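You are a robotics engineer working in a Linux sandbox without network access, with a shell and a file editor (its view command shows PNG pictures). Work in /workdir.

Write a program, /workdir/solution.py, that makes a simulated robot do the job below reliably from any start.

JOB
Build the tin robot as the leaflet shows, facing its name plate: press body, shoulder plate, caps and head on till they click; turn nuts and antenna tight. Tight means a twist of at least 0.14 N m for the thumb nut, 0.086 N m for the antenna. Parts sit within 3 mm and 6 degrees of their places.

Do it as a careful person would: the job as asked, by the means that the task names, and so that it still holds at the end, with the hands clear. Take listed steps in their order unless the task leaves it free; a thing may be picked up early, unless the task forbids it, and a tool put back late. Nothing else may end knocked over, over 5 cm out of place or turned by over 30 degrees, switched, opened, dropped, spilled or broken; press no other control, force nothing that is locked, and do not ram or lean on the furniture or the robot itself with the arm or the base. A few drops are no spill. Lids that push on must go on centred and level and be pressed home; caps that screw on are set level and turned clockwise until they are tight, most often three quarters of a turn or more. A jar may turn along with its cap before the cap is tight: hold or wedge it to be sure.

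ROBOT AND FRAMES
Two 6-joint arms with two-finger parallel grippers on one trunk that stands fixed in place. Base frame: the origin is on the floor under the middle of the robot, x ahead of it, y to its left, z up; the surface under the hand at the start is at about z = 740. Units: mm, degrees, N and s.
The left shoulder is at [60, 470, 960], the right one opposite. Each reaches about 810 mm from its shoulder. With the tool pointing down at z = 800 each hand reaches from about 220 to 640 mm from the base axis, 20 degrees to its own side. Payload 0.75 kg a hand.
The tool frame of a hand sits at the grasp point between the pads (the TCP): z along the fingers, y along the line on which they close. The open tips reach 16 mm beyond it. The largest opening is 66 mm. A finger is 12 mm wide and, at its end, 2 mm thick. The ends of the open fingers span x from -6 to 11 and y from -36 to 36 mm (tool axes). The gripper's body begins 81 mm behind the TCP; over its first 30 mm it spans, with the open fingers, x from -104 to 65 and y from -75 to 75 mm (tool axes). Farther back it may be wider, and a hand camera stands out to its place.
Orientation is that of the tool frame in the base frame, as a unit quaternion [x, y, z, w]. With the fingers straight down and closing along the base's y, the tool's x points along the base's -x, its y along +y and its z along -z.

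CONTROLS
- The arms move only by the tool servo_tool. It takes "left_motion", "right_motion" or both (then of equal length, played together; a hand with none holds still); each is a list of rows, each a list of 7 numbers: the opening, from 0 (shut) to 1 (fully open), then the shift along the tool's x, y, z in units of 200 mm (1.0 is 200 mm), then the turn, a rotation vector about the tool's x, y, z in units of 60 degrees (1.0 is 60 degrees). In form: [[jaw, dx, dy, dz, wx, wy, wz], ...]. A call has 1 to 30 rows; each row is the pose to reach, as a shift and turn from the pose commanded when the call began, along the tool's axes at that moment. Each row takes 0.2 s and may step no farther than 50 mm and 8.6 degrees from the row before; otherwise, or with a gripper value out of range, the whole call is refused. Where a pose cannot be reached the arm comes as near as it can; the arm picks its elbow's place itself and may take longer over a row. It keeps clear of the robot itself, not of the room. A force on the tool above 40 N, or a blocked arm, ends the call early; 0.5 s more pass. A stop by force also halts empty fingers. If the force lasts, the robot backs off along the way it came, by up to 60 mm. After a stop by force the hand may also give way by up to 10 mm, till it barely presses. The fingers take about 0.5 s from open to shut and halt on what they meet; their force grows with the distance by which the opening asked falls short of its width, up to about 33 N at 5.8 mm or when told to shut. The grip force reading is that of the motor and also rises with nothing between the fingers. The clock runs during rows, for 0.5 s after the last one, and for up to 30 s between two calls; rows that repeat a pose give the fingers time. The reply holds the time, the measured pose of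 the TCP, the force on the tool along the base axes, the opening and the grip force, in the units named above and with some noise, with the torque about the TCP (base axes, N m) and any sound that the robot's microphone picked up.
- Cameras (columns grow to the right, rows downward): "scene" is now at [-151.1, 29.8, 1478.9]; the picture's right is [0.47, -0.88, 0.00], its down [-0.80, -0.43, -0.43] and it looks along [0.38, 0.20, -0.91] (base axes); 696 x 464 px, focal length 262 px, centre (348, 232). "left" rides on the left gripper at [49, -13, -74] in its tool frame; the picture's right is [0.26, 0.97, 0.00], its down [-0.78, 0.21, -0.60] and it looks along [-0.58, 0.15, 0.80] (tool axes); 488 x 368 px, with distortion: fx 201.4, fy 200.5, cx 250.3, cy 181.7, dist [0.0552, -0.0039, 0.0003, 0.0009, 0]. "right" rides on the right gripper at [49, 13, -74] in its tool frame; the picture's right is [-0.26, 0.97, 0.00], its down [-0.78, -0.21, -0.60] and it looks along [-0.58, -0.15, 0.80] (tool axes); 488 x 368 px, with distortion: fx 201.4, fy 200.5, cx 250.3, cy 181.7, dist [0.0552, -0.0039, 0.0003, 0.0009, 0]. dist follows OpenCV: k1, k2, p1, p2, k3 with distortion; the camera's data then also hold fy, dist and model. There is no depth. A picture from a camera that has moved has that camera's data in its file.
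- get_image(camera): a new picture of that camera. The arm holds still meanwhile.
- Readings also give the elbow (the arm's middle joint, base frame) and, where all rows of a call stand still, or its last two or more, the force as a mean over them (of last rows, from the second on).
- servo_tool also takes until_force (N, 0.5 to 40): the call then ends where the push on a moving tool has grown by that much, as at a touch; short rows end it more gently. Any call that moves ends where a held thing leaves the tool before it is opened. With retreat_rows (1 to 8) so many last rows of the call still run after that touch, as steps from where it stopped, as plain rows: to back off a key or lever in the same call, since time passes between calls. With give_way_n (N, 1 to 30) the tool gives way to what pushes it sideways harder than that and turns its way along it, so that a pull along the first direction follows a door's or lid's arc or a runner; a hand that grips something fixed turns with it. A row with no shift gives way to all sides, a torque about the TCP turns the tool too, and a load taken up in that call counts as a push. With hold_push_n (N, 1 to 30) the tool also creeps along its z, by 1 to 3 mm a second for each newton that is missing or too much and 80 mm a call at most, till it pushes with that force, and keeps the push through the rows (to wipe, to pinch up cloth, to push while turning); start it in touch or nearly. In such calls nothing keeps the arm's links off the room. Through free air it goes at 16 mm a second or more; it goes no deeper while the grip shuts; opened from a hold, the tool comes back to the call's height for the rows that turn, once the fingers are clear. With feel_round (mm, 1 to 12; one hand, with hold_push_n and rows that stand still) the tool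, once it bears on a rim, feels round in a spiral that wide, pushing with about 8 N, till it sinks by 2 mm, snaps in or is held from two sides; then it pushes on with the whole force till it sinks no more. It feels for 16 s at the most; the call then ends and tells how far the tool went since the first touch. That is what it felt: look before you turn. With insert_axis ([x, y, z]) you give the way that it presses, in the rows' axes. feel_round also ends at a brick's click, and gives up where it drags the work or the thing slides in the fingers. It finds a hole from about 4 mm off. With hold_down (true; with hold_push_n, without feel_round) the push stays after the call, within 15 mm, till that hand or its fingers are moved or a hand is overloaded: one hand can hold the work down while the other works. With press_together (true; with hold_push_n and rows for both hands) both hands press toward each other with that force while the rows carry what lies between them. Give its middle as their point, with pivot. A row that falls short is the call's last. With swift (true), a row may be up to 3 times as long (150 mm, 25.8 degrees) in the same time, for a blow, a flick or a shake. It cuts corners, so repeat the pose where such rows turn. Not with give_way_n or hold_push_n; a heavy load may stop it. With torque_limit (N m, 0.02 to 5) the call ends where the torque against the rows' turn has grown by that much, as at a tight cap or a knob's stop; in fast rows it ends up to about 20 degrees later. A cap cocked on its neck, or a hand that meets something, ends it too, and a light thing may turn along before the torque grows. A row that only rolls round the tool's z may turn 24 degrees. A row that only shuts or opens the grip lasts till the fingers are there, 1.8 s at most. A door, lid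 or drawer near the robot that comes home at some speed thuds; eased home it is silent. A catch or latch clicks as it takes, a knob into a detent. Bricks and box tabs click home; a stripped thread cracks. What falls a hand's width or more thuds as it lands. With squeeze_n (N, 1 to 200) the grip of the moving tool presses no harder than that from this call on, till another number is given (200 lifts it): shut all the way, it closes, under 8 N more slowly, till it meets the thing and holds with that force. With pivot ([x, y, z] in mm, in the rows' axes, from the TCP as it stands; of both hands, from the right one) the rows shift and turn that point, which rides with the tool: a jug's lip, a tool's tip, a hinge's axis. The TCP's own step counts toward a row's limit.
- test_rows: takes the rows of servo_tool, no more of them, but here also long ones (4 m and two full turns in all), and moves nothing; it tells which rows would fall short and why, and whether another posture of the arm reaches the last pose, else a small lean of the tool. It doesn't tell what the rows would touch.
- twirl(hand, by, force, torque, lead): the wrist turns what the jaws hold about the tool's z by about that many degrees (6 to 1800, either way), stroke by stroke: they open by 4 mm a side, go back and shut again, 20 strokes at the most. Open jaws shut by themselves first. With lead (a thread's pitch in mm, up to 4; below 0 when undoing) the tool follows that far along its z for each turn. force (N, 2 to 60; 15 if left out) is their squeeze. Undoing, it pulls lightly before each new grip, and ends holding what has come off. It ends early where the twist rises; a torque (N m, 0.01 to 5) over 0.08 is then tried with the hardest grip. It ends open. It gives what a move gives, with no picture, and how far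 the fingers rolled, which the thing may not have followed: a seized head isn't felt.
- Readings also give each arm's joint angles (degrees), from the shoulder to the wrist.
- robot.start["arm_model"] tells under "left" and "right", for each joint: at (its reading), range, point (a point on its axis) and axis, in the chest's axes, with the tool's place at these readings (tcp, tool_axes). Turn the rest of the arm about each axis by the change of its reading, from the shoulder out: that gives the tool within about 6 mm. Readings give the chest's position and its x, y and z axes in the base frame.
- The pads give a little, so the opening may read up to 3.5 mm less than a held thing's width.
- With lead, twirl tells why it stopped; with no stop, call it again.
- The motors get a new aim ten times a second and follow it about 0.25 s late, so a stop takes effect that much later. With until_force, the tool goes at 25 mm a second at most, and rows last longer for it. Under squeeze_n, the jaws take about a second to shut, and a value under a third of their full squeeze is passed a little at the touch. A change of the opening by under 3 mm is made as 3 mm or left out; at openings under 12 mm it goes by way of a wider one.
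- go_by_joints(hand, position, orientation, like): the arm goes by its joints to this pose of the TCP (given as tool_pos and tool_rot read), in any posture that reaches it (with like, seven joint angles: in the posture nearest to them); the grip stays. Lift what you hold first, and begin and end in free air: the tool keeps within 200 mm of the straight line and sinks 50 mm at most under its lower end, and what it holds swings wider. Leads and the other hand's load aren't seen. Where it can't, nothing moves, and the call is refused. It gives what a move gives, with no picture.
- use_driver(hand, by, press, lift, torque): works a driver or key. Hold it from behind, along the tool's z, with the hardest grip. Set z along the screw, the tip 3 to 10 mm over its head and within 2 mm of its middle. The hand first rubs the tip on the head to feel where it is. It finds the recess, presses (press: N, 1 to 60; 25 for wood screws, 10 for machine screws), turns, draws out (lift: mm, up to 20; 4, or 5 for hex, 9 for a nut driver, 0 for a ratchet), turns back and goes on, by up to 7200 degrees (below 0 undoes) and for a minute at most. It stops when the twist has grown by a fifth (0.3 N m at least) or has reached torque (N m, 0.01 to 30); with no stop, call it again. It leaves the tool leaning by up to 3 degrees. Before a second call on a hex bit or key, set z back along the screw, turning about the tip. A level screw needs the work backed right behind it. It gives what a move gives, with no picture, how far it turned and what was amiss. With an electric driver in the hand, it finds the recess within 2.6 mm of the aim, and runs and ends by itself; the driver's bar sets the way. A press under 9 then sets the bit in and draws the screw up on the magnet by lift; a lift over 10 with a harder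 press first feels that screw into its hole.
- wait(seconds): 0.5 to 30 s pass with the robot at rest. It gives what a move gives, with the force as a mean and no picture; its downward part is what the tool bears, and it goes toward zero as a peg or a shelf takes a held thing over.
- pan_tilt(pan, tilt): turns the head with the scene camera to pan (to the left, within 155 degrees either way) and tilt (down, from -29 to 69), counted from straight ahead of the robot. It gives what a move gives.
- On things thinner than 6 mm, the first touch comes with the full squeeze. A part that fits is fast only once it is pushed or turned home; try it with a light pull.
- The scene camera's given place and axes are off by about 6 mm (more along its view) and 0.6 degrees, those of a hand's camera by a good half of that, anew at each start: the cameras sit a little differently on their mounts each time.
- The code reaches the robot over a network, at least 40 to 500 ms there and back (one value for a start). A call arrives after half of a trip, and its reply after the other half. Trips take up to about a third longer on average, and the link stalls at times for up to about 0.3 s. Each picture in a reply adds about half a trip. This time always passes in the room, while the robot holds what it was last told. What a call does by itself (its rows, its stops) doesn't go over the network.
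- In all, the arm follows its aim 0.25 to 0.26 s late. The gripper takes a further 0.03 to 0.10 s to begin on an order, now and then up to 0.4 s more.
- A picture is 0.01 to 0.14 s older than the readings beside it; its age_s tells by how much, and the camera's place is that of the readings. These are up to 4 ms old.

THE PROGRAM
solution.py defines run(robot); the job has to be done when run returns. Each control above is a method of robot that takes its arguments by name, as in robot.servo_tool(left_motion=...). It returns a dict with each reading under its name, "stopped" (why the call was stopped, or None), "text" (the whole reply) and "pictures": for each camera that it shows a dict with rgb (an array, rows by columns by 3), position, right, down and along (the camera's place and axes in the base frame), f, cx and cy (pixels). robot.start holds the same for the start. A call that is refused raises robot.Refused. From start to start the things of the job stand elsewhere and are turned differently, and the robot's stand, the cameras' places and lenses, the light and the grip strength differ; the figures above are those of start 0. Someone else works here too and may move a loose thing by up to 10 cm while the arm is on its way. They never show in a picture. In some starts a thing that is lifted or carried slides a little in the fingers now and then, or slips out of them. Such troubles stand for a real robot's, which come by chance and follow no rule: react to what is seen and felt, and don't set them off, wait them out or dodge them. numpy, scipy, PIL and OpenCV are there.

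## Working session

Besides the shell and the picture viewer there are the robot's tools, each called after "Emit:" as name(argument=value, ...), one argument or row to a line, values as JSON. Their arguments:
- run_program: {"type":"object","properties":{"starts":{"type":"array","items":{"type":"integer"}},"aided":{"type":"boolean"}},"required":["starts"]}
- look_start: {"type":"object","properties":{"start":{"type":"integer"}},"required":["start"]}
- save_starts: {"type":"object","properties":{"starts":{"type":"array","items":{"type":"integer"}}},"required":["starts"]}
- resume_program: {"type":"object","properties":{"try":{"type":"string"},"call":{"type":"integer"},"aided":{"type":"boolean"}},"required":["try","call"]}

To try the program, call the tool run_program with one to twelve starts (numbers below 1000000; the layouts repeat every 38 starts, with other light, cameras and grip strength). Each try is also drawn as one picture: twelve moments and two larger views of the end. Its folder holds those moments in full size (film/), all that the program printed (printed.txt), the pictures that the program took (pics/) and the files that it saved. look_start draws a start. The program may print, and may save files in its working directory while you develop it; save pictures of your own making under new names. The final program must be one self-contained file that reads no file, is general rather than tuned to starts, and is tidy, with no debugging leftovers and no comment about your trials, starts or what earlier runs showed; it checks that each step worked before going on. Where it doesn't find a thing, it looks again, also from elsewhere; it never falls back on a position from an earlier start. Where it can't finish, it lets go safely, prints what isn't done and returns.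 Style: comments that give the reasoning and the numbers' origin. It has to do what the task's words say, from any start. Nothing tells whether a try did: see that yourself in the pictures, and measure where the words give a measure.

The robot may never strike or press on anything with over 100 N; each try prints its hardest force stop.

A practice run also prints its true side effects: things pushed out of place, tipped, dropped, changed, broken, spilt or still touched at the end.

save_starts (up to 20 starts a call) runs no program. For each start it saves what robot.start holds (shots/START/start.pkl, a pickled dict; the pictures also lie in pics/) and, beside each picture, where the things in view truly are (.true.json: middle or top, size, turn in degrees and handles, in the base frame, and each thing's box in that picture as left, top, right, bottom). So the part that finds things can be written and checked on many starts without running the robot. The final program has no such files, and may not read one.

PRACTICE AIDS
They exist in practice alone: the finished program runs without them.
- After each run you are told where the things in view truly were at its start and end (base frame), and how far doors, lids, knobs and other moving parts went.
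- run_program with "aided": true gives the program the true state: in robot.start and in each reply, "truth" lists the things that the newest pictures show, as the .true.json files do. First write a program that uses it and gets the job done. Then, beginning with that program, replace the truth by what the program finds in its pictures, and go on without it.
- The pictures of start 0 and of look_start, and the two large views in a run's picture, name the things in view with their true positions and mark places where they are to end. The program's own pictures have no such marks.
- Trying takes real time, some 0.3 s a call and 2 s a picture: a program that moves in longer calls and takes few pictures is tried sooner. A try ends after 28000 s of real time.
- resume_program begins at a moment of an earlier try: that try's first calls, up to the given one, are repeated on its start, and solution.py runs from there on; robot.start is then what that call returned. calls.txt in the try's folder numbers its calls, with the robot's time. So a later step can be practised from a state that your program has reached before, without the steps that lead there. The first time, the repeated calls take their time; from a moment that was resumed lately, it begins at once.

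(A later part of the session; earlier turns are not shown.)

View /workdir/v/a.png

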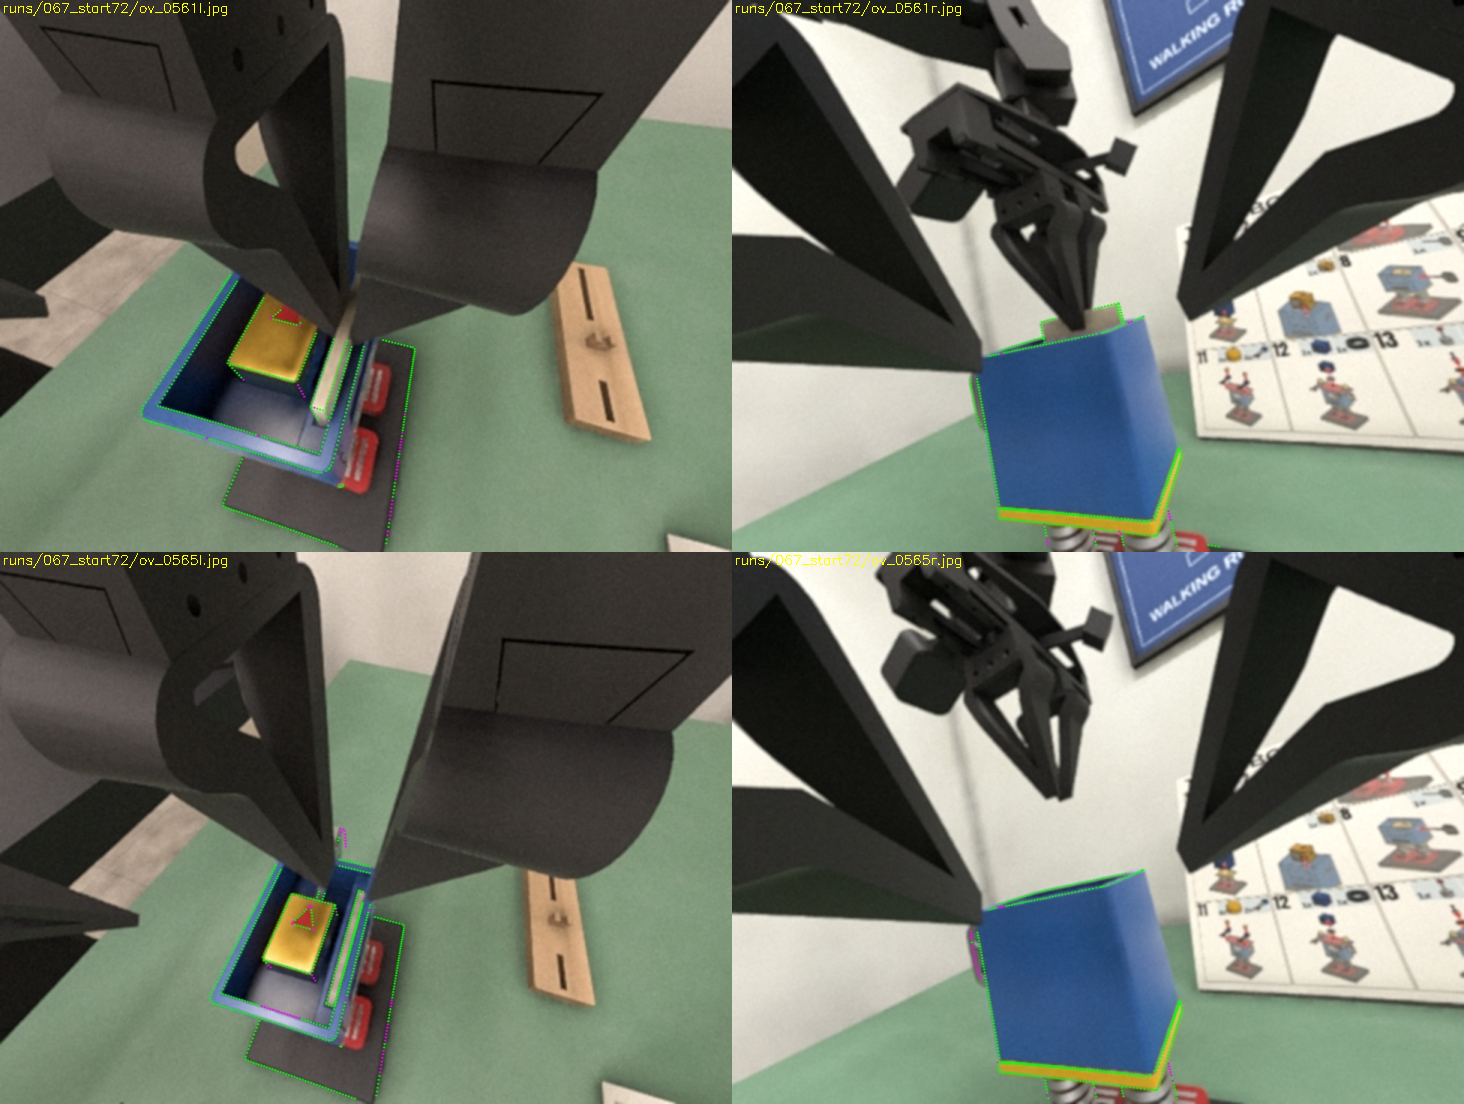

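```bash
cd /workdir; ls; ls runs | tail -15; wc -l src/*.py
```

```text
__pycache__
dev.py
devsol.py
dimfit.py
dims.pkl
dr.py
dry.py
e1.py
e2.py
e3.py
e4.py
ed.py
ev.py
fin.py
final.py
hv.py
lay
lib0.py
make.py
models.py
mont.py
o.sh
o1.txt
o2.txt
old
pics
rebuild.py
res_0.pkl
res_2.pkl
resume.py
rp.py
runs
shots
show.py
sm.sh
solution.py
src
src_bak1
src_bak2
src_bak3
src_bak4
src_bak5
src_bak6
src_bak7
src_bak8
start0
t.py
t1.py
t10.py
t11.pkl
t11.py
t12.py
t13.py
t2.py
t3.py
t4.py
t5.py
t6.py
t7.py
t8.py
t9.py
topview.py
v
xp.py
065_start68
065_start74
065_start83
066_start106
066_start52
066_start58
066_start73
067_start38
067_start39
067_start43
067_start51
067_start53
067_start59
067_start62
067_start72
   221 src/a_geom.py
   130 src/b_parts.py
   363 src/c_vision.py
   111 src/d_kin.py
   240 src/e_arm.py
   310 src/f_scene.py
   442 src/g_find.py
   448 src/h_handle.py
   599 src/i_build.py
   170 src/j_job.py
  3034 total
```

```bash
cd /workdir; cat src/j_job.py
```

```text
# ---------------------------------------------------------------------------
# The job: the leaflet's steps in turn, each tried again from a fresh look when it fails.
# ---------------------------------------------------------------------------

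class Job(Builder):
    TRIES = 9

    def choose(self, step):
        """The nearest loose part for the step, after a look at the table."""
        kin = [part for part in self.kit if part.kind == step.kind and not part.built]
        self.take_stock([])
        if not any(part in self.parts for part in kin):
            self.take_stock([part.root for part in kin])
        if not any(part in self.parts for part in kin):
            # What fell may be propped up against something, in a way that no draft explains.
            for point in sorted(self.puzzles, key=lambda point: np.linalg.norm(point - kin[0].root.whence))[:2]:
                self.shove(point, min(kin[0].shape.radius, 40))
            raise Trouble('the %s was not found' % step.kind)
        return min((part for part in kin if part in self.parts), key=lambda part: np.linalg.norm(part.centre - self.left.linkage.shoulder))

    def set_up(self):
        self.take_stock(self.kit)
        if not self.built('stand').guess:
            raise Trouble('the stand was not found')
        self.prepare_site()
        note_stage(self, 'set up')

    def carry_out(self, step):
        """Takes up the step where the last attempt left it."""
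        arm, viewers = self.left, []
        if step.begun:
            self.check_stand()
        step.begun = True
        if not (step.part and step.part.built):
            if not arm.held:
                step.part = self.choose(step)
                self.fetch(step.part, self.final_grasps(step))
                arm.clicked = False
                note_stage(self, 'held ' + step.kind)
            viewers = self.put_on(step)
            if step.finish == 'press':
                self.press(step, self.tool_at(step, 0, self.lead))
            if step.finish == 'screw':
                self.seat(step, [0.3, 0.3, 1, 0.3, 0.3, 1], step.stop)
            else:
                self.leave(step)
        elif step.finish == 'screw':
            if not (self.hover(step) and self.locate(step, [arm])):
                self.look_for(step)
                if not self.hover(step):
                    raise Trouble('the left hand can not get at the %s again' % step.kind)
            self.take_hold(step)
        if step.finish == 'press' and not arm.clicked:
            viewers = []
            self.push_home(step)
        if step.finish == 'screw':
            self.screw(step)
        elif not self.verify(step, viewers):
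            self.look_for(step)
        self.park(self.right)
        step.done = True
        note_stage(self, 'done ' + step.kind)

    def look_for(self, step):
        """The part is not seen in its place. If it isn't on the table either, the light has hidden it."""
        part = step.part
        part.built = False
        self.lose(part)
        self.take_stock([part])
        if part.guess:
            raise Trouble('the %s has fallen off' % part.kind)
        print('The %s is not clearly seen in its place, but it is nowhere else.' % part.kind)
        self.seat(step, [0.7, 0.7, 1.5, 0.7, 0.7, 2.5])

    def straighten(self):
        """Tightening the antenna swings the head round in its neck; the arms have as much play."""
        for step in reversed(self.steps):
            if step.kind in SWINGING:
                self.belief.loosen(step.part.guess, [0.7, 0.7, 0.7, 1, 1, 3])
                self.verify(step, [])

    def back_off(self, arm):
        """Draws an empty hand out from between things, along its fingers if it can."""
        if arm.jaw < arm.opening + 2:
            arm.grip(arm.opening + 12)
        if self.gaps(arm, arm.balls(), self.obstacles()).min() < 15:
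            for T in (arm.T @ shift(0, 0, -35), raised(arm.T, 35)):
                if arm.posture(T, arm.q, 0.5) is not None:
                    arm.glide(T, step=10)
                    break

    def recover(self, thorough):
        """Brings both hands into free air, empty. What came from the rack can't stand, so it is kept at first."""
        step = next((step for step in self.steps if not step.done), None)
        for arm in self.arms:
            part, feeding = arm.held, False
            if part and step and part is step.part and self.built('stand').guess:
                distance, error = self.whereabouts(step)
                feeding = distance < step.gates[0] + self.HOVER + 3 and np.linalg.norm(error[:3]) < 15
            if part and self.empty(arm):
                # What left the fingers over its pins has most likely slid down them; that is checked later.
                if feeding:
                    self.seat(step, [0.7, 0.7, 1.5, 0.7, 0.7, 2.5], step.stop * (step.finish == 'screw'))
                else:
                    self.lose(part)
            elif part and arm.stops > 1:
                # A load that keeps the arm from moving has caught on something.
                self.lose(part)
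            if not arm.held:
                self.back_off(arm)
            elif feeding:
                self.draw_out(step)
        for arm in self.arms:
            if arm.held and (thorough or arm.held.kind not in RACKED):
                self.put_away(arm)

    def check_stand(self):
        """A mishap may have shifted the stand, so an empty hand's camera measures it anew."""
        stand = self.built('stand')
        if not stand.guess:
            self.take_stock([stand])
        if not stand.guess:
            raise Trouble('the stand was not found')
        for arm in self.arms:
            q = None if arm.held else self.viewpoint(arm, stand.centre, (0, 25, -25, 50, -50), (25, 12, 40))
            if q is not None:
                self.park(arm.other)
                self.travel(arm, q, Arm.FULL)
                self.belief.loosen(stand.guess, [3, 3, 0, 0, 0, 3])
                self.sight(arm, stand, 24)
                return

    def attempt(self, action, *arguments):
        for tries in range(self.TRIES):
            try:
                if tries:
                    self.recover(tries % 3 == 0)
                return action(*arguments)
            except (Trouble, ArithmeticError, LookupError, StopIteration, ValueError) as trouble:
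                print('Trouble: %s.' % trouble)
                note_error(trouble)
                note_stage(self, 'TROUBLE %s' % trouble)
        raise Trouble('it failed %d times over' % self.TRIES)

    def finish(self):
        self.recover(True)
        for arm in self.arms:
            self.park(arm)

    def run(self):
        try:
            self.attempt(self.set_up)
            for step in self.steps:
                if not step.done:
                    self.attempt(self.carry_out, step)
            self.attempt(self.straighten)
            print('The robot is built.')
        except Trouble as trouble:
            left = [step.kind for step in self.steps if not step.done] or ['the squaring of the head']
            print('Giving up, as %s. Not done: %s.' % (trouble, ', '.join(left)))
        try:
            self.attempt(self.finish)
        except Trouble:
            print('The hands could not be taken clear.')


def run(robot):
    Job(robot).run()
```

```bash
cd /workdir; sed -n 1,420p src/i_build.py
```

```text
# ---------------------------------------------------------------------------
# Building: the left hand puts each part on while the right hand's camera watches from the side.
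# ---------------------------------------------------------------------------

class Step:
    """One part's place in its host's frame. It goes in along `way`; `gates` are the distances
    from its place at which a hole has to meet a pin."""

    def __init__(self, kind, host, seat, gates, finish=None, stop=0.0, torque=0.0, way=-Z):
        self.kind, self.host, self.seat, self.gates = kind, host, shift(*seat), gates
        self.finish, self.stop, self.way, self.torque = finish, stop, way, torque
        # A wide part that is blocked at one end swings in the fingers, and so lets the hand sink some way too.
        self.deep = 3.3 if kind in ('body', 'shoulder') else 2.3
        # How far in a part has to be to be pressed or let go; the panel slides down the rest of its slot by itself.
        self.enough = gates[-1] - 3 if finish == 'press' else gates[-1] - 7 if kind == 'panel' else stop + 2.5
        self.part, self.spin, self.begun, self.done = None, 0, False, False


# The leaflet's order. The places follow from the parts' sizes: each rests on the one before.
STEPS = (
    [('foot', 'stand', (s * 22, -5.6, 15.5), (84.5, 73, 8.5)) for s in BOTH]
    + [('leg', 'stand', (s * 22, 6, 31.5), (68.5, 57)) for s in BOTH]
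    + [('hip', 'stand', (0, 6, 77.5), (22.5, 11))]
    + [('nut', 'stand', (s * 22, 6, 88.5), (11.5,), 'screw', 6.2, 0.14) for s in BOTH]
    + [('body', 'hip', (0, 0, 5), (6.5,), 'press', 1),
       ('motor', 'body', (0, 3.8, 29), (43, 16.4)),
       ('key', 'body', (58, 3.8, 47.3), (36.7, 14.7), None, 0, 0, -X),
       ('panel', 'body', (0, -21.6, 30), (42, 35), None, 19),
       ('shoulder', 'body', (0, 0, 65.8), (6.2,), 'press')]
    + [('arm', 'shoulder', (s * 52, 0, 11.8), (23.6, 15.8)) for s in BOTH]
    + [('cap', 'shoulder', (s * 52, 0, 27.6), (7.8,), 'press') for s in BOTH]
    + [('ring', 'shoulder', (0, 0, 11.8), (21, 9.3)),
       ('head', 'shoulder', (0, 0, 22.8), (10,), 'press'),
       ('crown', 'head', (0, 0, 37.6), (17.6,)),
       ('antenna', 'head', (0, 0, 47.8), (7.4,), 'screw', 4, 0.086)])
# Where the fingertips can push on a part that has to click, and their opening there.
PUSHES = {'body': ((0, 2.6, 29), 0), 'shoulder': ((0, 0, 11.8), 30), 'cap': ((0, 0, 15.8), 0), 'head': ((0, 0, 37), 18)}


class Swollen:
    """A shape with 10 mm to spare round it."""

    def __init__(self, shape):
        self.shape = shape

    def gaps(self, points, radii):
        return self.shape.gaps(points, radii + 10)


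class Builder(Handler):
    HOVER = 7.0     # A part is lined up this far before its first gate.
    SWEEP = 93.0    # Half the stand's diagonal, with 12 mm to spare.

    def __init__(self, robot):
        super().__init__(robot)
        self.steps = [Step(*step) for step in STEPS]

    def built(self, kind):
        return next(part for part in self.kit if part.kind == kind and part.built)

    def corridor(self, start, end):
        """The room that the stand sweeps, turning as it may."""
        sweep = Shape(rod(2 * self.SWEEP, 0, 100, BLACK))
        return [(shift(*point, TABLE_Z), sweep) for point in np.linspace(start, end, 2 + int(np.linalg.norm(end - start) / 40))]

    def within(self, part, shapes):
        balls = moved(part.T, part.shape.balls)
        return any(shape.gaps(apply(inv(T), balls[:, :3]), balls[:, 3]).min() < 0 for T, shape in shapes)

    def rack_gap(self, *corners):
        """How near the stand comes to the rack on ways through these points; sliding swings its corners by a third as far."""
        stand, rack = self.built('stand'), self.first('rack')
        corners = np.broadcast_arrays(stand.T[:2, 3], *corners)
        way = np.concatenate([np.linspace(a, b, 12) for a, b in zip(corners, corners[1:])])
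        if not rack.guess:
            return np.full(way.shape[1], 99.0)
        slid = np.linalg.norm(np.diff(way, axis=0, prepend=way[:1]), axis=2).cumsum(0)
        edge = apply(rack.T, list(product(np.linspace(-75, 75, 9), (-22, 22), [0])))[:, :2]
        seen = np.abs((edge - way[:, :, None]) @ stand.T[:2, :2])
        square = np.linalg.norm(np.maximum(seen - stand.shape.high[:2], 0), axis=3).min(2)
        return np.maximum(square - slid / 3, np.linalg.norm(seen, axis=3).min(2) - self.SWEEP)[1:].min(0)

    def choose_site(self):
        """Where to build, and where to slide the stand next; the rack has to stay, so the way may lead round it.

        Twirling needs an upright hand, which reaches 560 mm at the antenna's height."""
        here = self.built('stand').T[:2, 3]
        grid = np.stack(np.meshgrid(np.arange(280, 600, 10.0), np.arange(-50, 350, 10.0)), -1).reshape(-1, 2)
        grid = np.r_[[here], grid[self.beyond_table(grid) < -90]]
        left, right = (np.linalg.norm(grid - arm.linkage.shoulder[:2], axis=1) for arm in self.arms)
        length = np.linalg.norm(grid - here, axis=1)
        costs = (0.02 * np.maximum(left - 460, 0) + 0.02 * np.maximum(right - 780, 0) + 0.003 * length + (length > 0)
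                 + 100 * ((left > 515) | (left < 340) | (right > 860)) + 2 * (self.rack_gap(grid) < 5) * (length > 0))
        costs += 0.012 * np.maximum(self.beyond_table(grid) + 170, 0)       # What falls should stay on the table.
        # The key goes in from 115 mm to the side, where the hand must still be able to lean either way.
        key = np.linalg.norm(grid + 115 * self.built('stand').T[:2, 0] - self.left.linkage.shoulder[:2], axis=1)
        costs += 0.04 * np.maximum(key - 515, 0)
        # The right hand passes its parts over at the table's front edge, midway between the arms: that has to stay free.
        front = -self.table[np.argmin(self.table[:, 0]), 2] / self.table[:, 0].min()
        costs += 0.06 * np.maximum(220 - np.linalg.norm(grid - [max(front + 60, 300), 0], axis=1), 0)
        way = np.linspace(np.broadcast_to(here, grid.shape), grid, 12)
        for part in self.parts:
            if part.host is None and not part.built:
                gaps = cdist(way.reshape(-1, 2), apply(part.T, part.shape.balls[:, :3])[:, :2]).min(1).reshape(12, -1)
                if part.kind == 'rack':
                    costs += 2 * ramp(gaps[-1], 170, 100) + 30 * ramp(gaps[-1], 110, 80) * (length > 0)
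                else:
                    costs += 0.3 * ramp(gaps[-1], 170, 100) + (gaps.min(0) < 100) * (length > 0)
        hemmed = np.zeros(len(grid))
        for T, shape in self.fixtures:
            P = apply(inv(T), np.c_[grid, np.full(len(grid), TABLE_Z + 10)])
            hemmed += 0.2 * (30 - shape.gaps(P, np.full(len(P), 150.0)))
        site = grid[np.argmin(costs + hemmed)]
        if self.rack_gap([site])[0] > 5:
            return site, site
        costs = (0.003 * (length + np.linalg.norm(grid - site, axis=1)) + 0.1 * np.maximum(15 - self.rack_gap(grid, site), 0)
                 + 0.02 * np.maximum(left - 620, 0) + 0.1 * hemmed + 100 * (length < 40))
        return site, grid[np.argmin(costs)]

    def drag_stand(self, site):
        """The stand outweighs the hand's payload, so it is slid by the foot of its leading rod."""
        arm, stand = self.left, self.built('stand')
        way = np.r_[site - stand.T[:2, 3], 0]
        ahead = max(GRIPS['stand'], key=lambda grip: stand.T[:3, :3] @ grip.centre @ way)

        def aslant(grasp):
            return abs(np.cross(stand.T[:3, :3] @ grasp.across, unit(way))[2])

        others = self.obstacles([stand])
        holds = list(islice(self.holds(arm, stand, stand.T, others, [
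            g for g in grasps('stand') if g.grip is ahead and abs(g.tilt) >= 20]), 120))
        holds.sort(key=lambda hold: hold[0] - 0.8 * min(abs(hold[1].tilt), 30) + 60 * aslant(hold[1]))
        for share, (_, grasp) in product((1, 0.7, 0.4), holds):
            # A pull along the pads makes the rod creep out of them within some 110 mm; a pull across them doesn't.
            pull = way * min(share, 80 / (aslant(grasp) * np.linalg.norm(way) + 1))
            if all(self.room(arm, stand, shift(*(pull * t)) @ stand.T, grasp, others) for t in (1, 0.5)):
                note('drag', pull, grasp.spin, grasp.tilt, aslant(grasp))
                if self.close_on(arm, stand, grasp):
                    start = arm.T
                    arm.glide(shift(*pull) @ start, step=10)
                    self.lay(stand, shift(*((arm.T - start)[:3, 3] * [1, 1, 0])) @ stand.T, 8, 15)
                    arm.grip(grasp.gape)
                    arm.glide(arm.T @ shift(0, 0, -self.BACK), raised(arm.T @ shift(0, 0, -self.BACK), 45))
                    self.travel(arm, self.viewpoint(arm, stand.centre, (0, 25, -25), (0, 12, 25)), Arm.FULL)
                    self.sight(arm, stand, 24)
                return
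        raise Trouble('the left hand can not get at the stand')

    def survey_stand(self):
        """Views of the stand from several sides place it, and teach both arms their true poses near it."""
        stand = self.built('stand')
        for arm in self.arms:
            facing = heading(stand.centre - arm.linkage.shoulder)
            views = [(0, 10, 260), (-70, 0, 210), (70, 0, 210), (0, 0, 170)] if arm is self.left else [(0, 35, 260), (-45, 45, 230), (45, 45, 230)]
            for yaw, pitch, distance in views:
                q = arm.posture(self.aimed(arm, stand.centre, downward(stand.centre, facing + yaw, pitch), distance))
                if q is not None and self.gaps(arm, arm.balls(q), self.obstacles(), ()).min() > 15:
                    self.travel(arm, q, Arm.FULL)
                    self.sight(arm, stand, 24)
            self.park(arm)

    def prepare_site(self):
        stand = self.built('stand')
        for _ in range(9):
            site, stop = self.choose_site()
            note('site', site, stop, stand.T[:2, 3], heading(stand.T[:3, 0]))
            if np.linalg.norm(site - stand.T[:2, 3]) < 25:
                break
            corridor = self.corridor(stand.T[:2, 3], stop) + self.corridor(stop, site)
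            for part in self.loose():
                if self.within(part, corridor):
                    self.fetch(part, self.upright_grasps(part), corridor)
            self.drag_stand(stop)
        self.survey_stand()
        self.clear_shadow()

    def clear_shadow(self):
        """Moves away the parts that no hand could get at once the robot has grown beside them."""
        stand, fixtures = self.built('stand'), self.fixtures
        places, robot = {'stand': stand.T}, []
        for step in self.steps:
            places[step.kind] = places[step.host] @ step.seat
            for part in self.loose():
                if part.kind == step.kind:
                    finals, others = self.upright_grasps(part), self.loose()
                    try:
                        self.fixtures = fixtures + robot
                        shadowed = self.next_move(part, finals, (), others) is None
                    finally:
                        self.fixtures = fixtures
                    if shadowed:
                        note('shadowed', part.kind, part.centre)
                        self.fetch(part, finals, [(stand.T, Shape(rod(300, 0, 250, BLACK)))])
            robot.append((places[step.kind], Swollen(SHAPES[step.kind])))

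    def goal(self, step, distance=0.0, spin=0.0):
        """The pose that the step's part is to have, this far before its place."""
        return self.built(step.host).T @ shift(*(-step.way * distance)) @ step.seat @ turn(Z, spin)

    def stroke(self, step, H, grip, spin, spare):
        """How good it is to put the part on with the tool at H in its frame; None if it can't be done.

        A plan keeps some degrees and millimetres to `spare`, since the part will sit a little otherwise in the hand."""
        arm, way, stop = self.left, [], step.stop + grip.short
        for distance in (step.gates[0] + 20, step.gates[0], (step.gates[0] + stop) / 2, stop):
            way.append(arm.posture(self.goal(step, distance, spin) @ H, way[-1] if way else None, spare))
            if way[-1] is None:
                return None
        balls = np.concatenate([arm.balls(q, grip.width + 6) for q in way])
        gap = self.gaps(arm, balls, self.obstacles([step.part]), ()).min()
        if gap < spare - 4.5:
            return None
        # The other camera sees most when it looks between the fingers; a twirl needs the wrist's roll both ways.
        side = (self.goal(step, 0, spin) @ H)[:3, 0] @ unit((self.goal(step)[:3, 3] - self.right.linkage.shoulder) * [1, 1, 0])
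        return 2 * min(gap, 8) + 8 * abs(side) - abs(way[0][5]) / (6 if step.finish == 'screw' else 20), way[0]

    def best_spin(self, step, H, grip, spare):
        options = [(self.stroke(step, H, grip, spin, spare), spin) for spin in range(0, 360, REPEAT.get(step.kind, 360))]
        return max(((found[0], spin) for found, spin in options if found), default=(0, None))[1]

    def final_grasps(self, step):
        @cache
        def serves(grip, spin, tilt):
            return self.best_spin(step, Grasp(grip, spin, tilt).H, grip, 3.5) is not None

        steepest = 30 if step.kind in RACKED else 0
        return [g for g in grasps(step.kind) if g.grip.final and abs(g.tilt) <= steepest + 20 * g.grip.flat
                and serves(g.grip, g.spin % REPEAT.get(step.kind, 360), g.tilt)]

    def tool_at(self, step, distance, offset=np.zeros(6)):
        """The tool's pose that holds the part this far before its place, off by a small step in the host's axes."""
        goal = self.goal(step, distance)
        return goal @ from_step(offset) @ turn(Z, step.spin) @ inv(step.part.T) @ self.left.T

    def whereabouts(self, step):
        """How far the part is before its place, and its step from the line that it should go along."""
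        error = to_step(inv(self.goal(step)) @ step.part.T @ turn(Z, -step.spin))
        distance = -error[:3] @ step.way
        error[:3] += distance * step.way
        return distance, error

    def push(self, step):
        return -self.left.force @ self.goal(step)[:3, :3] @ step.way

    def neighbours(self, step):
        """What is measured along with the step's part: its host first."""
        host = self.built(step.host)
        return [host] + [part for part in self.parts if part.built and part is not host and part is not step.part
                         and np.linalg.norm(part.centre - self.goal(step)[:3, 3]) < part.shape.radius + 45]

    def line_up(self, step, viewers, distance):
        """Holds the part still, this far before its place, and measures it and the host with both cameras."""
        arm = self.left
        for _ in range(3):
            self.gauge(viewers, step.part, self.neighbours(step))
            if not self.robot_seen:
                raise Trouble('the stand is not where it was')
            now, error = self.whereabouts(step)
            note('  lined up', now, error, np.sqrt(np.diag(self.belief.doubt([Back(link) for link in self.built(step.host).chain[::-1]] + step.part.chain))))
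            if np.linalg.norm(error[:3]) < 2.5 and np.linalg.norm(error[3:]) < 2 and abs(now - distance) < 4:
                return
            arm.land(self.tool_at(step, distance + 8), self.tool_at(step, distance), 2)

    def peck(self, step, gate, offset):
        """Tries the gate straight on; returns how deep the part went, and where. A blocked part presses with some 9 N."""
        # Winding the joints back draws the part out by another 3 mm, and it has to stay within the gate before.
        start = min([gate + 5] + [before - 5.5 for before in step.gates if before > gate])
        self.left.land(self.tool_at(step, start, offset), self.tool_at(step, gate - 4.2, offset), 1.6, free=False)
        distance, error = self.whereabouts(step)
        note('  peck depth %.1f push %.1f' % (gate - distance, self.push(step)), error, offset[:3])
        if 0.5 < gate - distance < step.deep:
            # It is on a chamfer or in a tight hole, and gets twice the push.
            self.left.glide(self.tool_at(step, gate - 8, offset), step=2)
            note('  twice depth %.1f push %.1f' % (gate - self.whereabouts(step)[0], self.push(step)))
        return gate - self.whereabouts(step)[0], error[:3]

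    def enter(self, step, gate, viewers):
        """Gets the hole onto its pin. A blocked peck makes the spots round it less likely; the next goes to the likeliest.

        The cameras are right to some 0.5 mm, seldom worse than 2 mm, and a landing scatters by 0.6 mm.
        Returns False if something stops the part well before the gate."""
        across = np.array([axis for axis in np.eye(3) if not axis @ step.way])
        spots = self.lead[:3] + np.array(list(product(np.linspace(-3, 3, 25), repeat=2))) @ across

        def near(points):
            return np.exp(-cdist(points, spots, 'sqeuclidean') / 2 / 0.6 ** 2)

        odds, drift = (1.5 + cdist([self.lead[:3]], spots, 'sqeuclidean')[0]) ** -2.5, np.zeros(3)
        for count in range(1, 25):
            self.lead[:3] = spots[np.argmax(near(spots) @ odds)]
            depth, spot = self.peck(step, gate, self.lead - np.r_[drift, 0, 0, 0])
            if not -4 < depth < step.deep:
                self.lead[:3] -= drift
                return depth > 0
            # A chamfer or a pin may have kept the part from the spot that it was sent to, so both lose some of their odds.
            odds *= (1 - 0.6 * near([spot])[0]) * (1 - 0.3 * near([self.lead[:3]])[0])
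            drift = np.clip(drift + 0.3 * np.clip(spot - self.lead[:3], -1.5, 1.5), -1.5, 1.5)
            if count % 6 == 0 or depth > 1.6:
                # The pecks may have shifted the part in the fingers.
                self.left.glide(self.tool_at(step, gate + 4), step=4)
                self.gauge(viewers, step.part, self.neighbours(step))
        raise Trouble('the %s does not go in' % step.kind)

    def slide(self, step, distance):
        arm = self.left
        arm.glide(self.tool_at(step, distance, self.lead), step=4)
        note('  slid', distance, *self.whereabouts(step), self.push(step))

    def present(self, part):
        """The hand that holds a flat part sees it edge on, so the other camera is shown its face."""
        arm, spot = self.left, self.built('stand').T[:3, 3] + 215 * Z
        facing = heading(spot - self.right.linkage.shoulder)
        postures = [arm.posture(downward(spot, facing + yaw)) for yaw in (-75, -105, 75, 105)]
        self.travel(arm, min((q for q in postures if q is not None), key=lambda q: abs(q[5])))
        if self.watch(self.right, part.centre, [part]):
            self.belief.loosen(part.guess, [1, 0, 2, 0, 3, 0])
            self.gauge([self.right], part, enough=0.8)

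    def approach(self, step):
        """Brings the held part before its first gate, and the right camera beside it."""
        arm, part = self.left, step.part
        if part.kind in RACKED and not arm.grasp.grip.flat:
            self.present(part)
        H = inv(part.T) @ arm.T
        spin = self.best_spin(step, H, arm.grasp.grip, 0.5)
        if spin is None:
            raise Trouble('the %s can not go on as it is held' % part.kind)
        step.spin, gate = spin, step.gates[0]
        self.travel(arm, self.stroke(step, H, arm.grasp.grip, step.spin, 0.5)[1])
        self.gauge([arm], part, self.neighbours(step))
        arm.land(self.tool_at(step, gate + 16), self.tool_at(step, gate + self.HOVER), 2)
        postures = [arm.posture(self.tool_at(step, d), None, 0.5) for d in (gate / 2, step.stop, gate + 25)]
        point = apply(self.goal(step, 0.7 * gate), part.shape.centre * [1, 1, 0])
        watched = self.watch(self.right, point, [part, self.built(step.host)], [q for q in postures if q is not None])
        return [arm] + [self.right] * watched

    def feed(self, step, viewers):
        end, self.lead = step.stop + self.left.grasp.grip.short, np.zeros(6)
        if step.kind == 'panel':
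            self.tuck_panel(step)
        else:
            for gate in step.gates:
                if self.whereabouts(step)[0] > gate + 8:
                    self.slide(step, gate + 4)
                tucked = step.kind == 'motor' and gate == step.gates[-1] and self.tuck_motor(step)
                if not tucked and not self.enter(step, gate, viewers):
                    return
            self.slide(step, end - 1.5)
        if not step.finish and end + 1.5 < self.whereabouts(step)[0] < step.gates[-1] - 4:
            self.slide(step, end - 6)       # The soft arm needs more lead against a tight hole.

    def corner_first(self, step, slope):
        """Returns a function for the tool's pose with the part tilted onto one of its front corners.

        That corner is the one which leaves the arm the most room; x counts toward its side."""
        def poses(side):
            corner = shift(side * step.part.shape.high[0], step.part.shape.low[1])
            return lambda distance, x, y, share: self.tool_at(step, distance, to_step(
                shift(side * x, y) @ corner @ turn(Y, side * share * slope[1]) @ turn(X, share * slope[0]) @ inv(corner)))

        return min(map(poses, BOTH), key=lambda at: at(step.gates[0], 0, 0, 1)[2, 2]
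                   + 9 * (self.left.posture(at(step.gates[0], 0, 0, 1.2)) is None))

    def tuck_motor(self, step):
        """The motor's pocket is square-edged and narrower than a landing's scatter. So a corner of the motor dips
        3 mm into it and slides to the pocket's corner, whose walls guide the rest. Returns whether it went in."""
        arm, gate, at = self.left, step.gates[-1], self.corner_first(step, (7, 5))
        for _ in range(3):
            arm.land(at(gate + 5, -3, 3, 1), at(gate - 3.5, -3, 3, 1), 2, free=False)
            note('  tuck', *self.whereabouts(step), arm.force)
            arm.glide(at(gate - 4, 3, -3, 1), at(gate - 5, 3, -3, 0), at(gate - 9, 1, -1, 0), step=1.5)
            note('  tuck', *self.whereabouts(step), arm.force)
            if self.whereabouts(step)[0] < gate - 3:
                return True
        return False

    def tuck_panel(self, step):
        """The panel's slot leaves it 0.5 mm each way, and a corner that catches would swing it in the fingers.

        So one corner goes in first, leaning on the front wall and then on the slot's end, which guide the rest."""
        arm, (wall, slot), at = self.left, step.gates, self.corner_first(step, (0, 12))
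        arm.land(at(wall + 8, -4, 1.5, 1), at(slot + 3.5, -4, 1.5, 1), 2, free=False)
        note('  tuck', *self.whereabouts(step), arm.force)
        arm.glide(at(slot + 3.5, -4, -1.8, 1), at(slot - 5, -4, -1.5, 1), step=1.5)
        note('  tuck', *self.whereabouts(step), arm.force)
        arm.glide(at(slot - 5, 1.5, -1.2, 0.75), at(slot - 5, 2.2, -1, 0), at(slot - 10, 1, -0.5, 0), at(step.stop, 0, 0, 0), step=1.5)
        note('  tuck', *self.whereabouts(step), arm.force)

    def put_on(self, step):
        """Brings the part onto its pins, and checks with both cameras that it has not just slid in the fingers."""
        arm, part = self.left, step.part
        for _ in range(3):
            viewers = self.approach(step)
            self.line_up(step, viewers, step.gates[0] + self.HOVER)
            self.feed(step, viewers)
            self.belief.loosen(part.guess, [0.5, 0, 1.5, 0, 3, 0])
            self.gauge(viewers, part, self.neighbours(step))
            distance, error = self.whereabouts(step)
            note('  in place', distance, error)
            if step.finish == 'press' and arm.clicked:
                return viewers
            # Of a key that is in, only half of its round wing shows, which tells its angle poorly.
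            if (distance < step.enough + arm.grasp.grip.short and np.linalg.norm(error[:3]) < 3
                    and np.linalg.norm(error[3:]) < (20 if part.kind == 'key' else 6)):
                return viewers
            if not self.draw_out(step):
                break
        raise Trouble('the %s stops %.0f mm short of its place' % (part.kind, distance))

    def draw_out(self, step):
        """Takes the held part back off its pins. Returns False, with the hand empty, if it is caught there.

        A pull on a caught part would lift the stand. It shows as the arm staying behind in the first 10 mm."""
        arm, start, distance = self.left, self.left.T, self.whereabouts(step)[0]
        way = self.goal(step)[:3, :3] @ step.way
        if not (step.finish == 'screw' and distance < step.stop + 1.5 or step.finish == 'press' and arm.clicked):
            arm.glide(shift(*(-10 * way)) @ start, step=3)
            if self.whereabouts(step)[0] > distance + 4.5:
```

```bash
cd /workdir; sed -n 420,600p src/i_build.py
```

```text
            if self.whereabouts(step)[0] > distance + 4.5:
                arm.glide(shift(*(-way * max(step.gates[0] + self.HOVER + 5 - distance, 12))) @ start, step=6)
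                return True
            arm.glide(start, step=3)
        note('  caught', distance)
        self.leave(step)
        return False

    def seat(self, step, spread, distance=0.0):
        """From now on the step's part counts as a piece of the robot."""
        self.put(step.part, self.built(step.host), shift(*(-step.way * distance)) @ step.seat, spread)
        step.part.built, step.spin = True, 0

    def leave(self, step):
        """Lets go of the part in its place."""
        arm, grip = self.left, self.left.grasp.grip
        self.seat(step, [0.7, 0.7, 1.5, 0.7, 0.7, 2.5], step.stop if step.finish == 'screw' else grip.short)
        self.let_go(arm, grip.width + (5 if grip.short else 10), max(step.gates[0] - 20, 0) + 35)

    def locate(self, step, viewers):
        """Measures the part where it sits, or else higher up on its pins. Returns False if it is seen at neither."""
        part, others = step.part, self.neighbours(step)
        self.belief.loosen(self.built('stand').guess, [0.5, 0.5, 0, 0, 0, 0.4])
        for viewer in viewers:
            viewer.shoot()
        start, before, results = self.belief.save(), self.whereabouts(step)[0], []
        for distance in [before, *np.arange(0, step.gates[0] + 4, 4)]:
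            self.belief.restore(start)
            if results:
                self.belief.loosen(part.guess, [1, 1, 2, 2, 2, 4])
                part.guess.move([*step.way * (before - distance), 0, 0, 0])
            results.append((self.fit(viewers, [part] + others, (8, 4, 2))[part], self.belief.save()))
            if results[-1][0] > 0.6 or len(results) == 1 and part in self.hidden:
                self.belief.restore(results[-1][1])
                note('placed', step.kind, results[-1][0], *self.whereabouts(step))
                return True
        found, best = max(results, key=lambda result: result[0] + 0.08 * (result is results[0]))
        self.belief.restore(best)
        note('placed', step.kind, found, *self.whereabouts(step))
        return found > FOUND

    def misfit(self, step):
        """How far the part is off its place, as a share of the 3 mm and 6 degrees that the job allows.

        The head's and the arms' play adds to that of the plate and the hip under them, so it counts for more."""
        distance, error = self.whereabouts(step)
        error[5] *= 1.4 if step.kind in SWINGING else REPEAT.get(step.kind) != ROUND
        return max(math.hypot(distance, *error[:3]) / 3, np.linalg.norm(error[3:]) / 6)

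    def hover(self, step):
        """Brings the open hand over a part that sits on the robot. Returns False if there is no room to grip it."""
        arm, part = self.left, step.part
        steepest = 50 if step.kind in SWINGING else 20 * (step.kind in RACKED)
        options = [Grasp(g.grip, g.spin, g.tilt, room=10) for g in grasps(part.kind)
                   if abs(g.tilt) <= steepest and not g.skew and (g.grip.final or step.kind == 'arm')]
        for _, grasp in self.best_holds(arm, part, self.obstacles([part, part.host]), options):
            self.park(self.right)
            self.travel(arm, arm.posture(part.T @ grasp.H @ shift(0, 0, -self.BACK), None, 0.5), Arm.FULL)
            arm.grasp = grasp
            return True
        return False

    def take_hold(self, step):
        T = step.part.T @ self.left.grasp.H
        self.left.land(T @ shift(0, 0, -30), T, 4, self.left.grasp.gape)

    def nudge(self, step, excess):
        """Grips the part and moves it to its place, and farther by a share `excess`, as the fingers and the pile give."""
        arm, part = self.left, step.part
        self.take_hold(step)
        arm.grip(0)
        distance, error = self.whereabouts(step)
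        error[5] *= REPEAT.get(step.kind) != ROUND
        arm.glide(self.tool_at(step, -1.5, -error * [0, 0, 0, 0, 0, excess]), step=2)
        note('  nudged', step.kind, distance, error, arm.force)
        self.seat(step, [0.7, 0.7, 1.5, 1, 1, 3])
        self.let_go(arm, arm.grasp.gape, self.BACK)

    def verify(self, step, viewers):
        """Sees to it that a part that was let go sits in its place. Returns False if it isn't there at all."""
        if viewers and self.locate(step, viewers) and self.misfit(step) < 0.6:
            return True
        if not self.hover(step):
            return self.locate(step, [self.left])
        for excess in (0.5, 1.2, 2, None):
            if not self.locate(step, [self.left]):
                return False
            if self.misfit(step) < 0.6 or excess is None:
                break
            self.nudge(step, excess)
        if self.misfit(step) > 1:
            print('The %s could not be set quite in its place.' % step.kind)
        return True

    def follow_stand(self, step, spin):
        """A stroke may rock the stand along by some millimetres and turn it, so it is measured anew."""
        self.belief.loosen(self.built('stand').guess, [2, 2, 0, 0, 0, spin])
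        self.belief.loosen(step.part.guess, [0, 0, 1, 0, 0, 0])
        self.look([self.left], self.neighbours(step) + [step.part], reaches=(12, 8, 4, 2), search=16)
        return self.robot_seen

    def screw(self, step):
        """Runs the part down its thread in strokes of the wrist, then tightens it by the torque that is read."""
        arm = self.left
        width, sense, slipped = arm.grasp.grip.width, arm.linkage.sign, False
        arm.grip(width + 14)
        self.park(self.right)
        for _ in range(18):
            if not arm.sure:
                arm.regain_aim()
            arm.roll(-165 - sense * arm.aim[5], 23.5)
            if not self.follow_stand(step, 1.5):
                raise Trouble('the stand is not where it was')
            # With the fingertips where its bottom began, the pads hold the part all the way down its thread.
            # The wrist's axis is near the pads' edge, where a part that gets tight may be squeezed out;
            # so on the last two turns it is taken nearer their middle.
            axis, last = self.goal(step), self.whereabouts(step)[0] < 1.8
            ahead = unit(np.cross(arm.T[:3, 1], -axis[:3, 2]))
            T = pose(apply(axis, [0, 0, step.stop + 16.2]), np.c_[ahead, np.cross(ahead, axis[:3, 2]), -axis[:3, 2]])
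            T = T @ shift(-2.5 if slipped else -1.3 * last)
            arm.land(raised(T, 6), T, 2, free=False)
            arm.lean = np.zeros(6)
            # This squeeze holds twice the torque that ends a stroke, and slips before it harms the thread.
            arm.play([arm.command(arm.posture(T, None, 0.5), arm.lean)] * 3, 0, squeeze_n=round(380 / width))
            # A stop comes 0.25 s late, so the last strokes are slower.
            by, rate = (270, 9) if last else (300, 16)
            stopped = slipped or arm.roll(by, rate, torque_limit=0.08)
            note('  stroke', self.whereabouts(step)[0], arm.T[:3, 3] - T[:3, 3], arm.opening, arm.q[5], arm.twist, stopped)
            if stopped and self.tighten(step):
                self.let_go(arm, width + 14, 40)
                if not self.follow_stand(step, 5):
                    self.check_stand()
                return
            slipped = arm.opening < width - 3.5
            arm.grip(width + 14)
        raise Trouble('the %s does not get tight' % step.kind)

    def tighten(self, step):
        """The wrist's own friction reads as up to 0.08 N m, and the reading scatters by 0.03 N m."""
        arm, twists = self.left, []
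        least = arm.grasp.grip.width - 3.5
        if arm.opening > least:
            arm.grip(0, squeeze_n=200)
        while arm.opening > least:
            if len(twists) > 1 and np.mean(twists[-2:]) > step.torque + 0.12:
                return True
            if len(twists) == 9 or abs(arm.aim[5]) > 170:
                break
            arm.roll(3, 1.5)
            twists.append(arm.twist)
            note('  twist', arm.twist, arm.q[5], arm.aim[5], arm.opening)
        return False

    def press(self, step, T):
        """Pushes harder and harder with the tool at T, till there is a click or the hand slides past the part's place.

        Push fits take up to 25 N; the push stays under the 40 N at which the robot stops by itself."""
        arm = self.left
        way = self.goal(step)[:3, :3] @ step.way
        rest = arm.command(arm.posture(T, None, 0.5), arm.lean)
        for force in range(14, 60, 7):
            if not arm.clicked and self.push(step) < 31 and (arm.T - T)[:3, 3] @ way < 2.5:
                arm.play([rest + arm.bend(way * force)] * 2)
                note('  press', force, *self.whereabouts(step), arm.force, (arm.T - T)[:3, 3])
        T = shift(*way * max((arm.T - T)[:3, 3] @ way, 0)) @ T
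        arm.play([arm.command(arm.posture(T, None, 0.5), arm.lean)])

    def push_home(self, step):
        """A fit may be tighter than the pads' friction; the fingertips then push on the part from above."""
        arm, (point, jaw) = self.left, PUSHES[step.kind]
        if not self.hover(step):
            raise Trouble('the left hand can not get at the %s again' % step.kind)
        if self.locate(step, [arm]):
            T = self.goal(step) @ pose(point, arm.grasp.H) @ shift(-3.6, 0, -16.2)
            arm.grip(jaw)
            arm.land(raised(T, 50), T, 4, free=False)
            self.press(step, T)
            arm.glide(raised(T, 60), step=12)
            if not arm.clicked:
                raise Trouble('the %s does not click' % step.kind)
```

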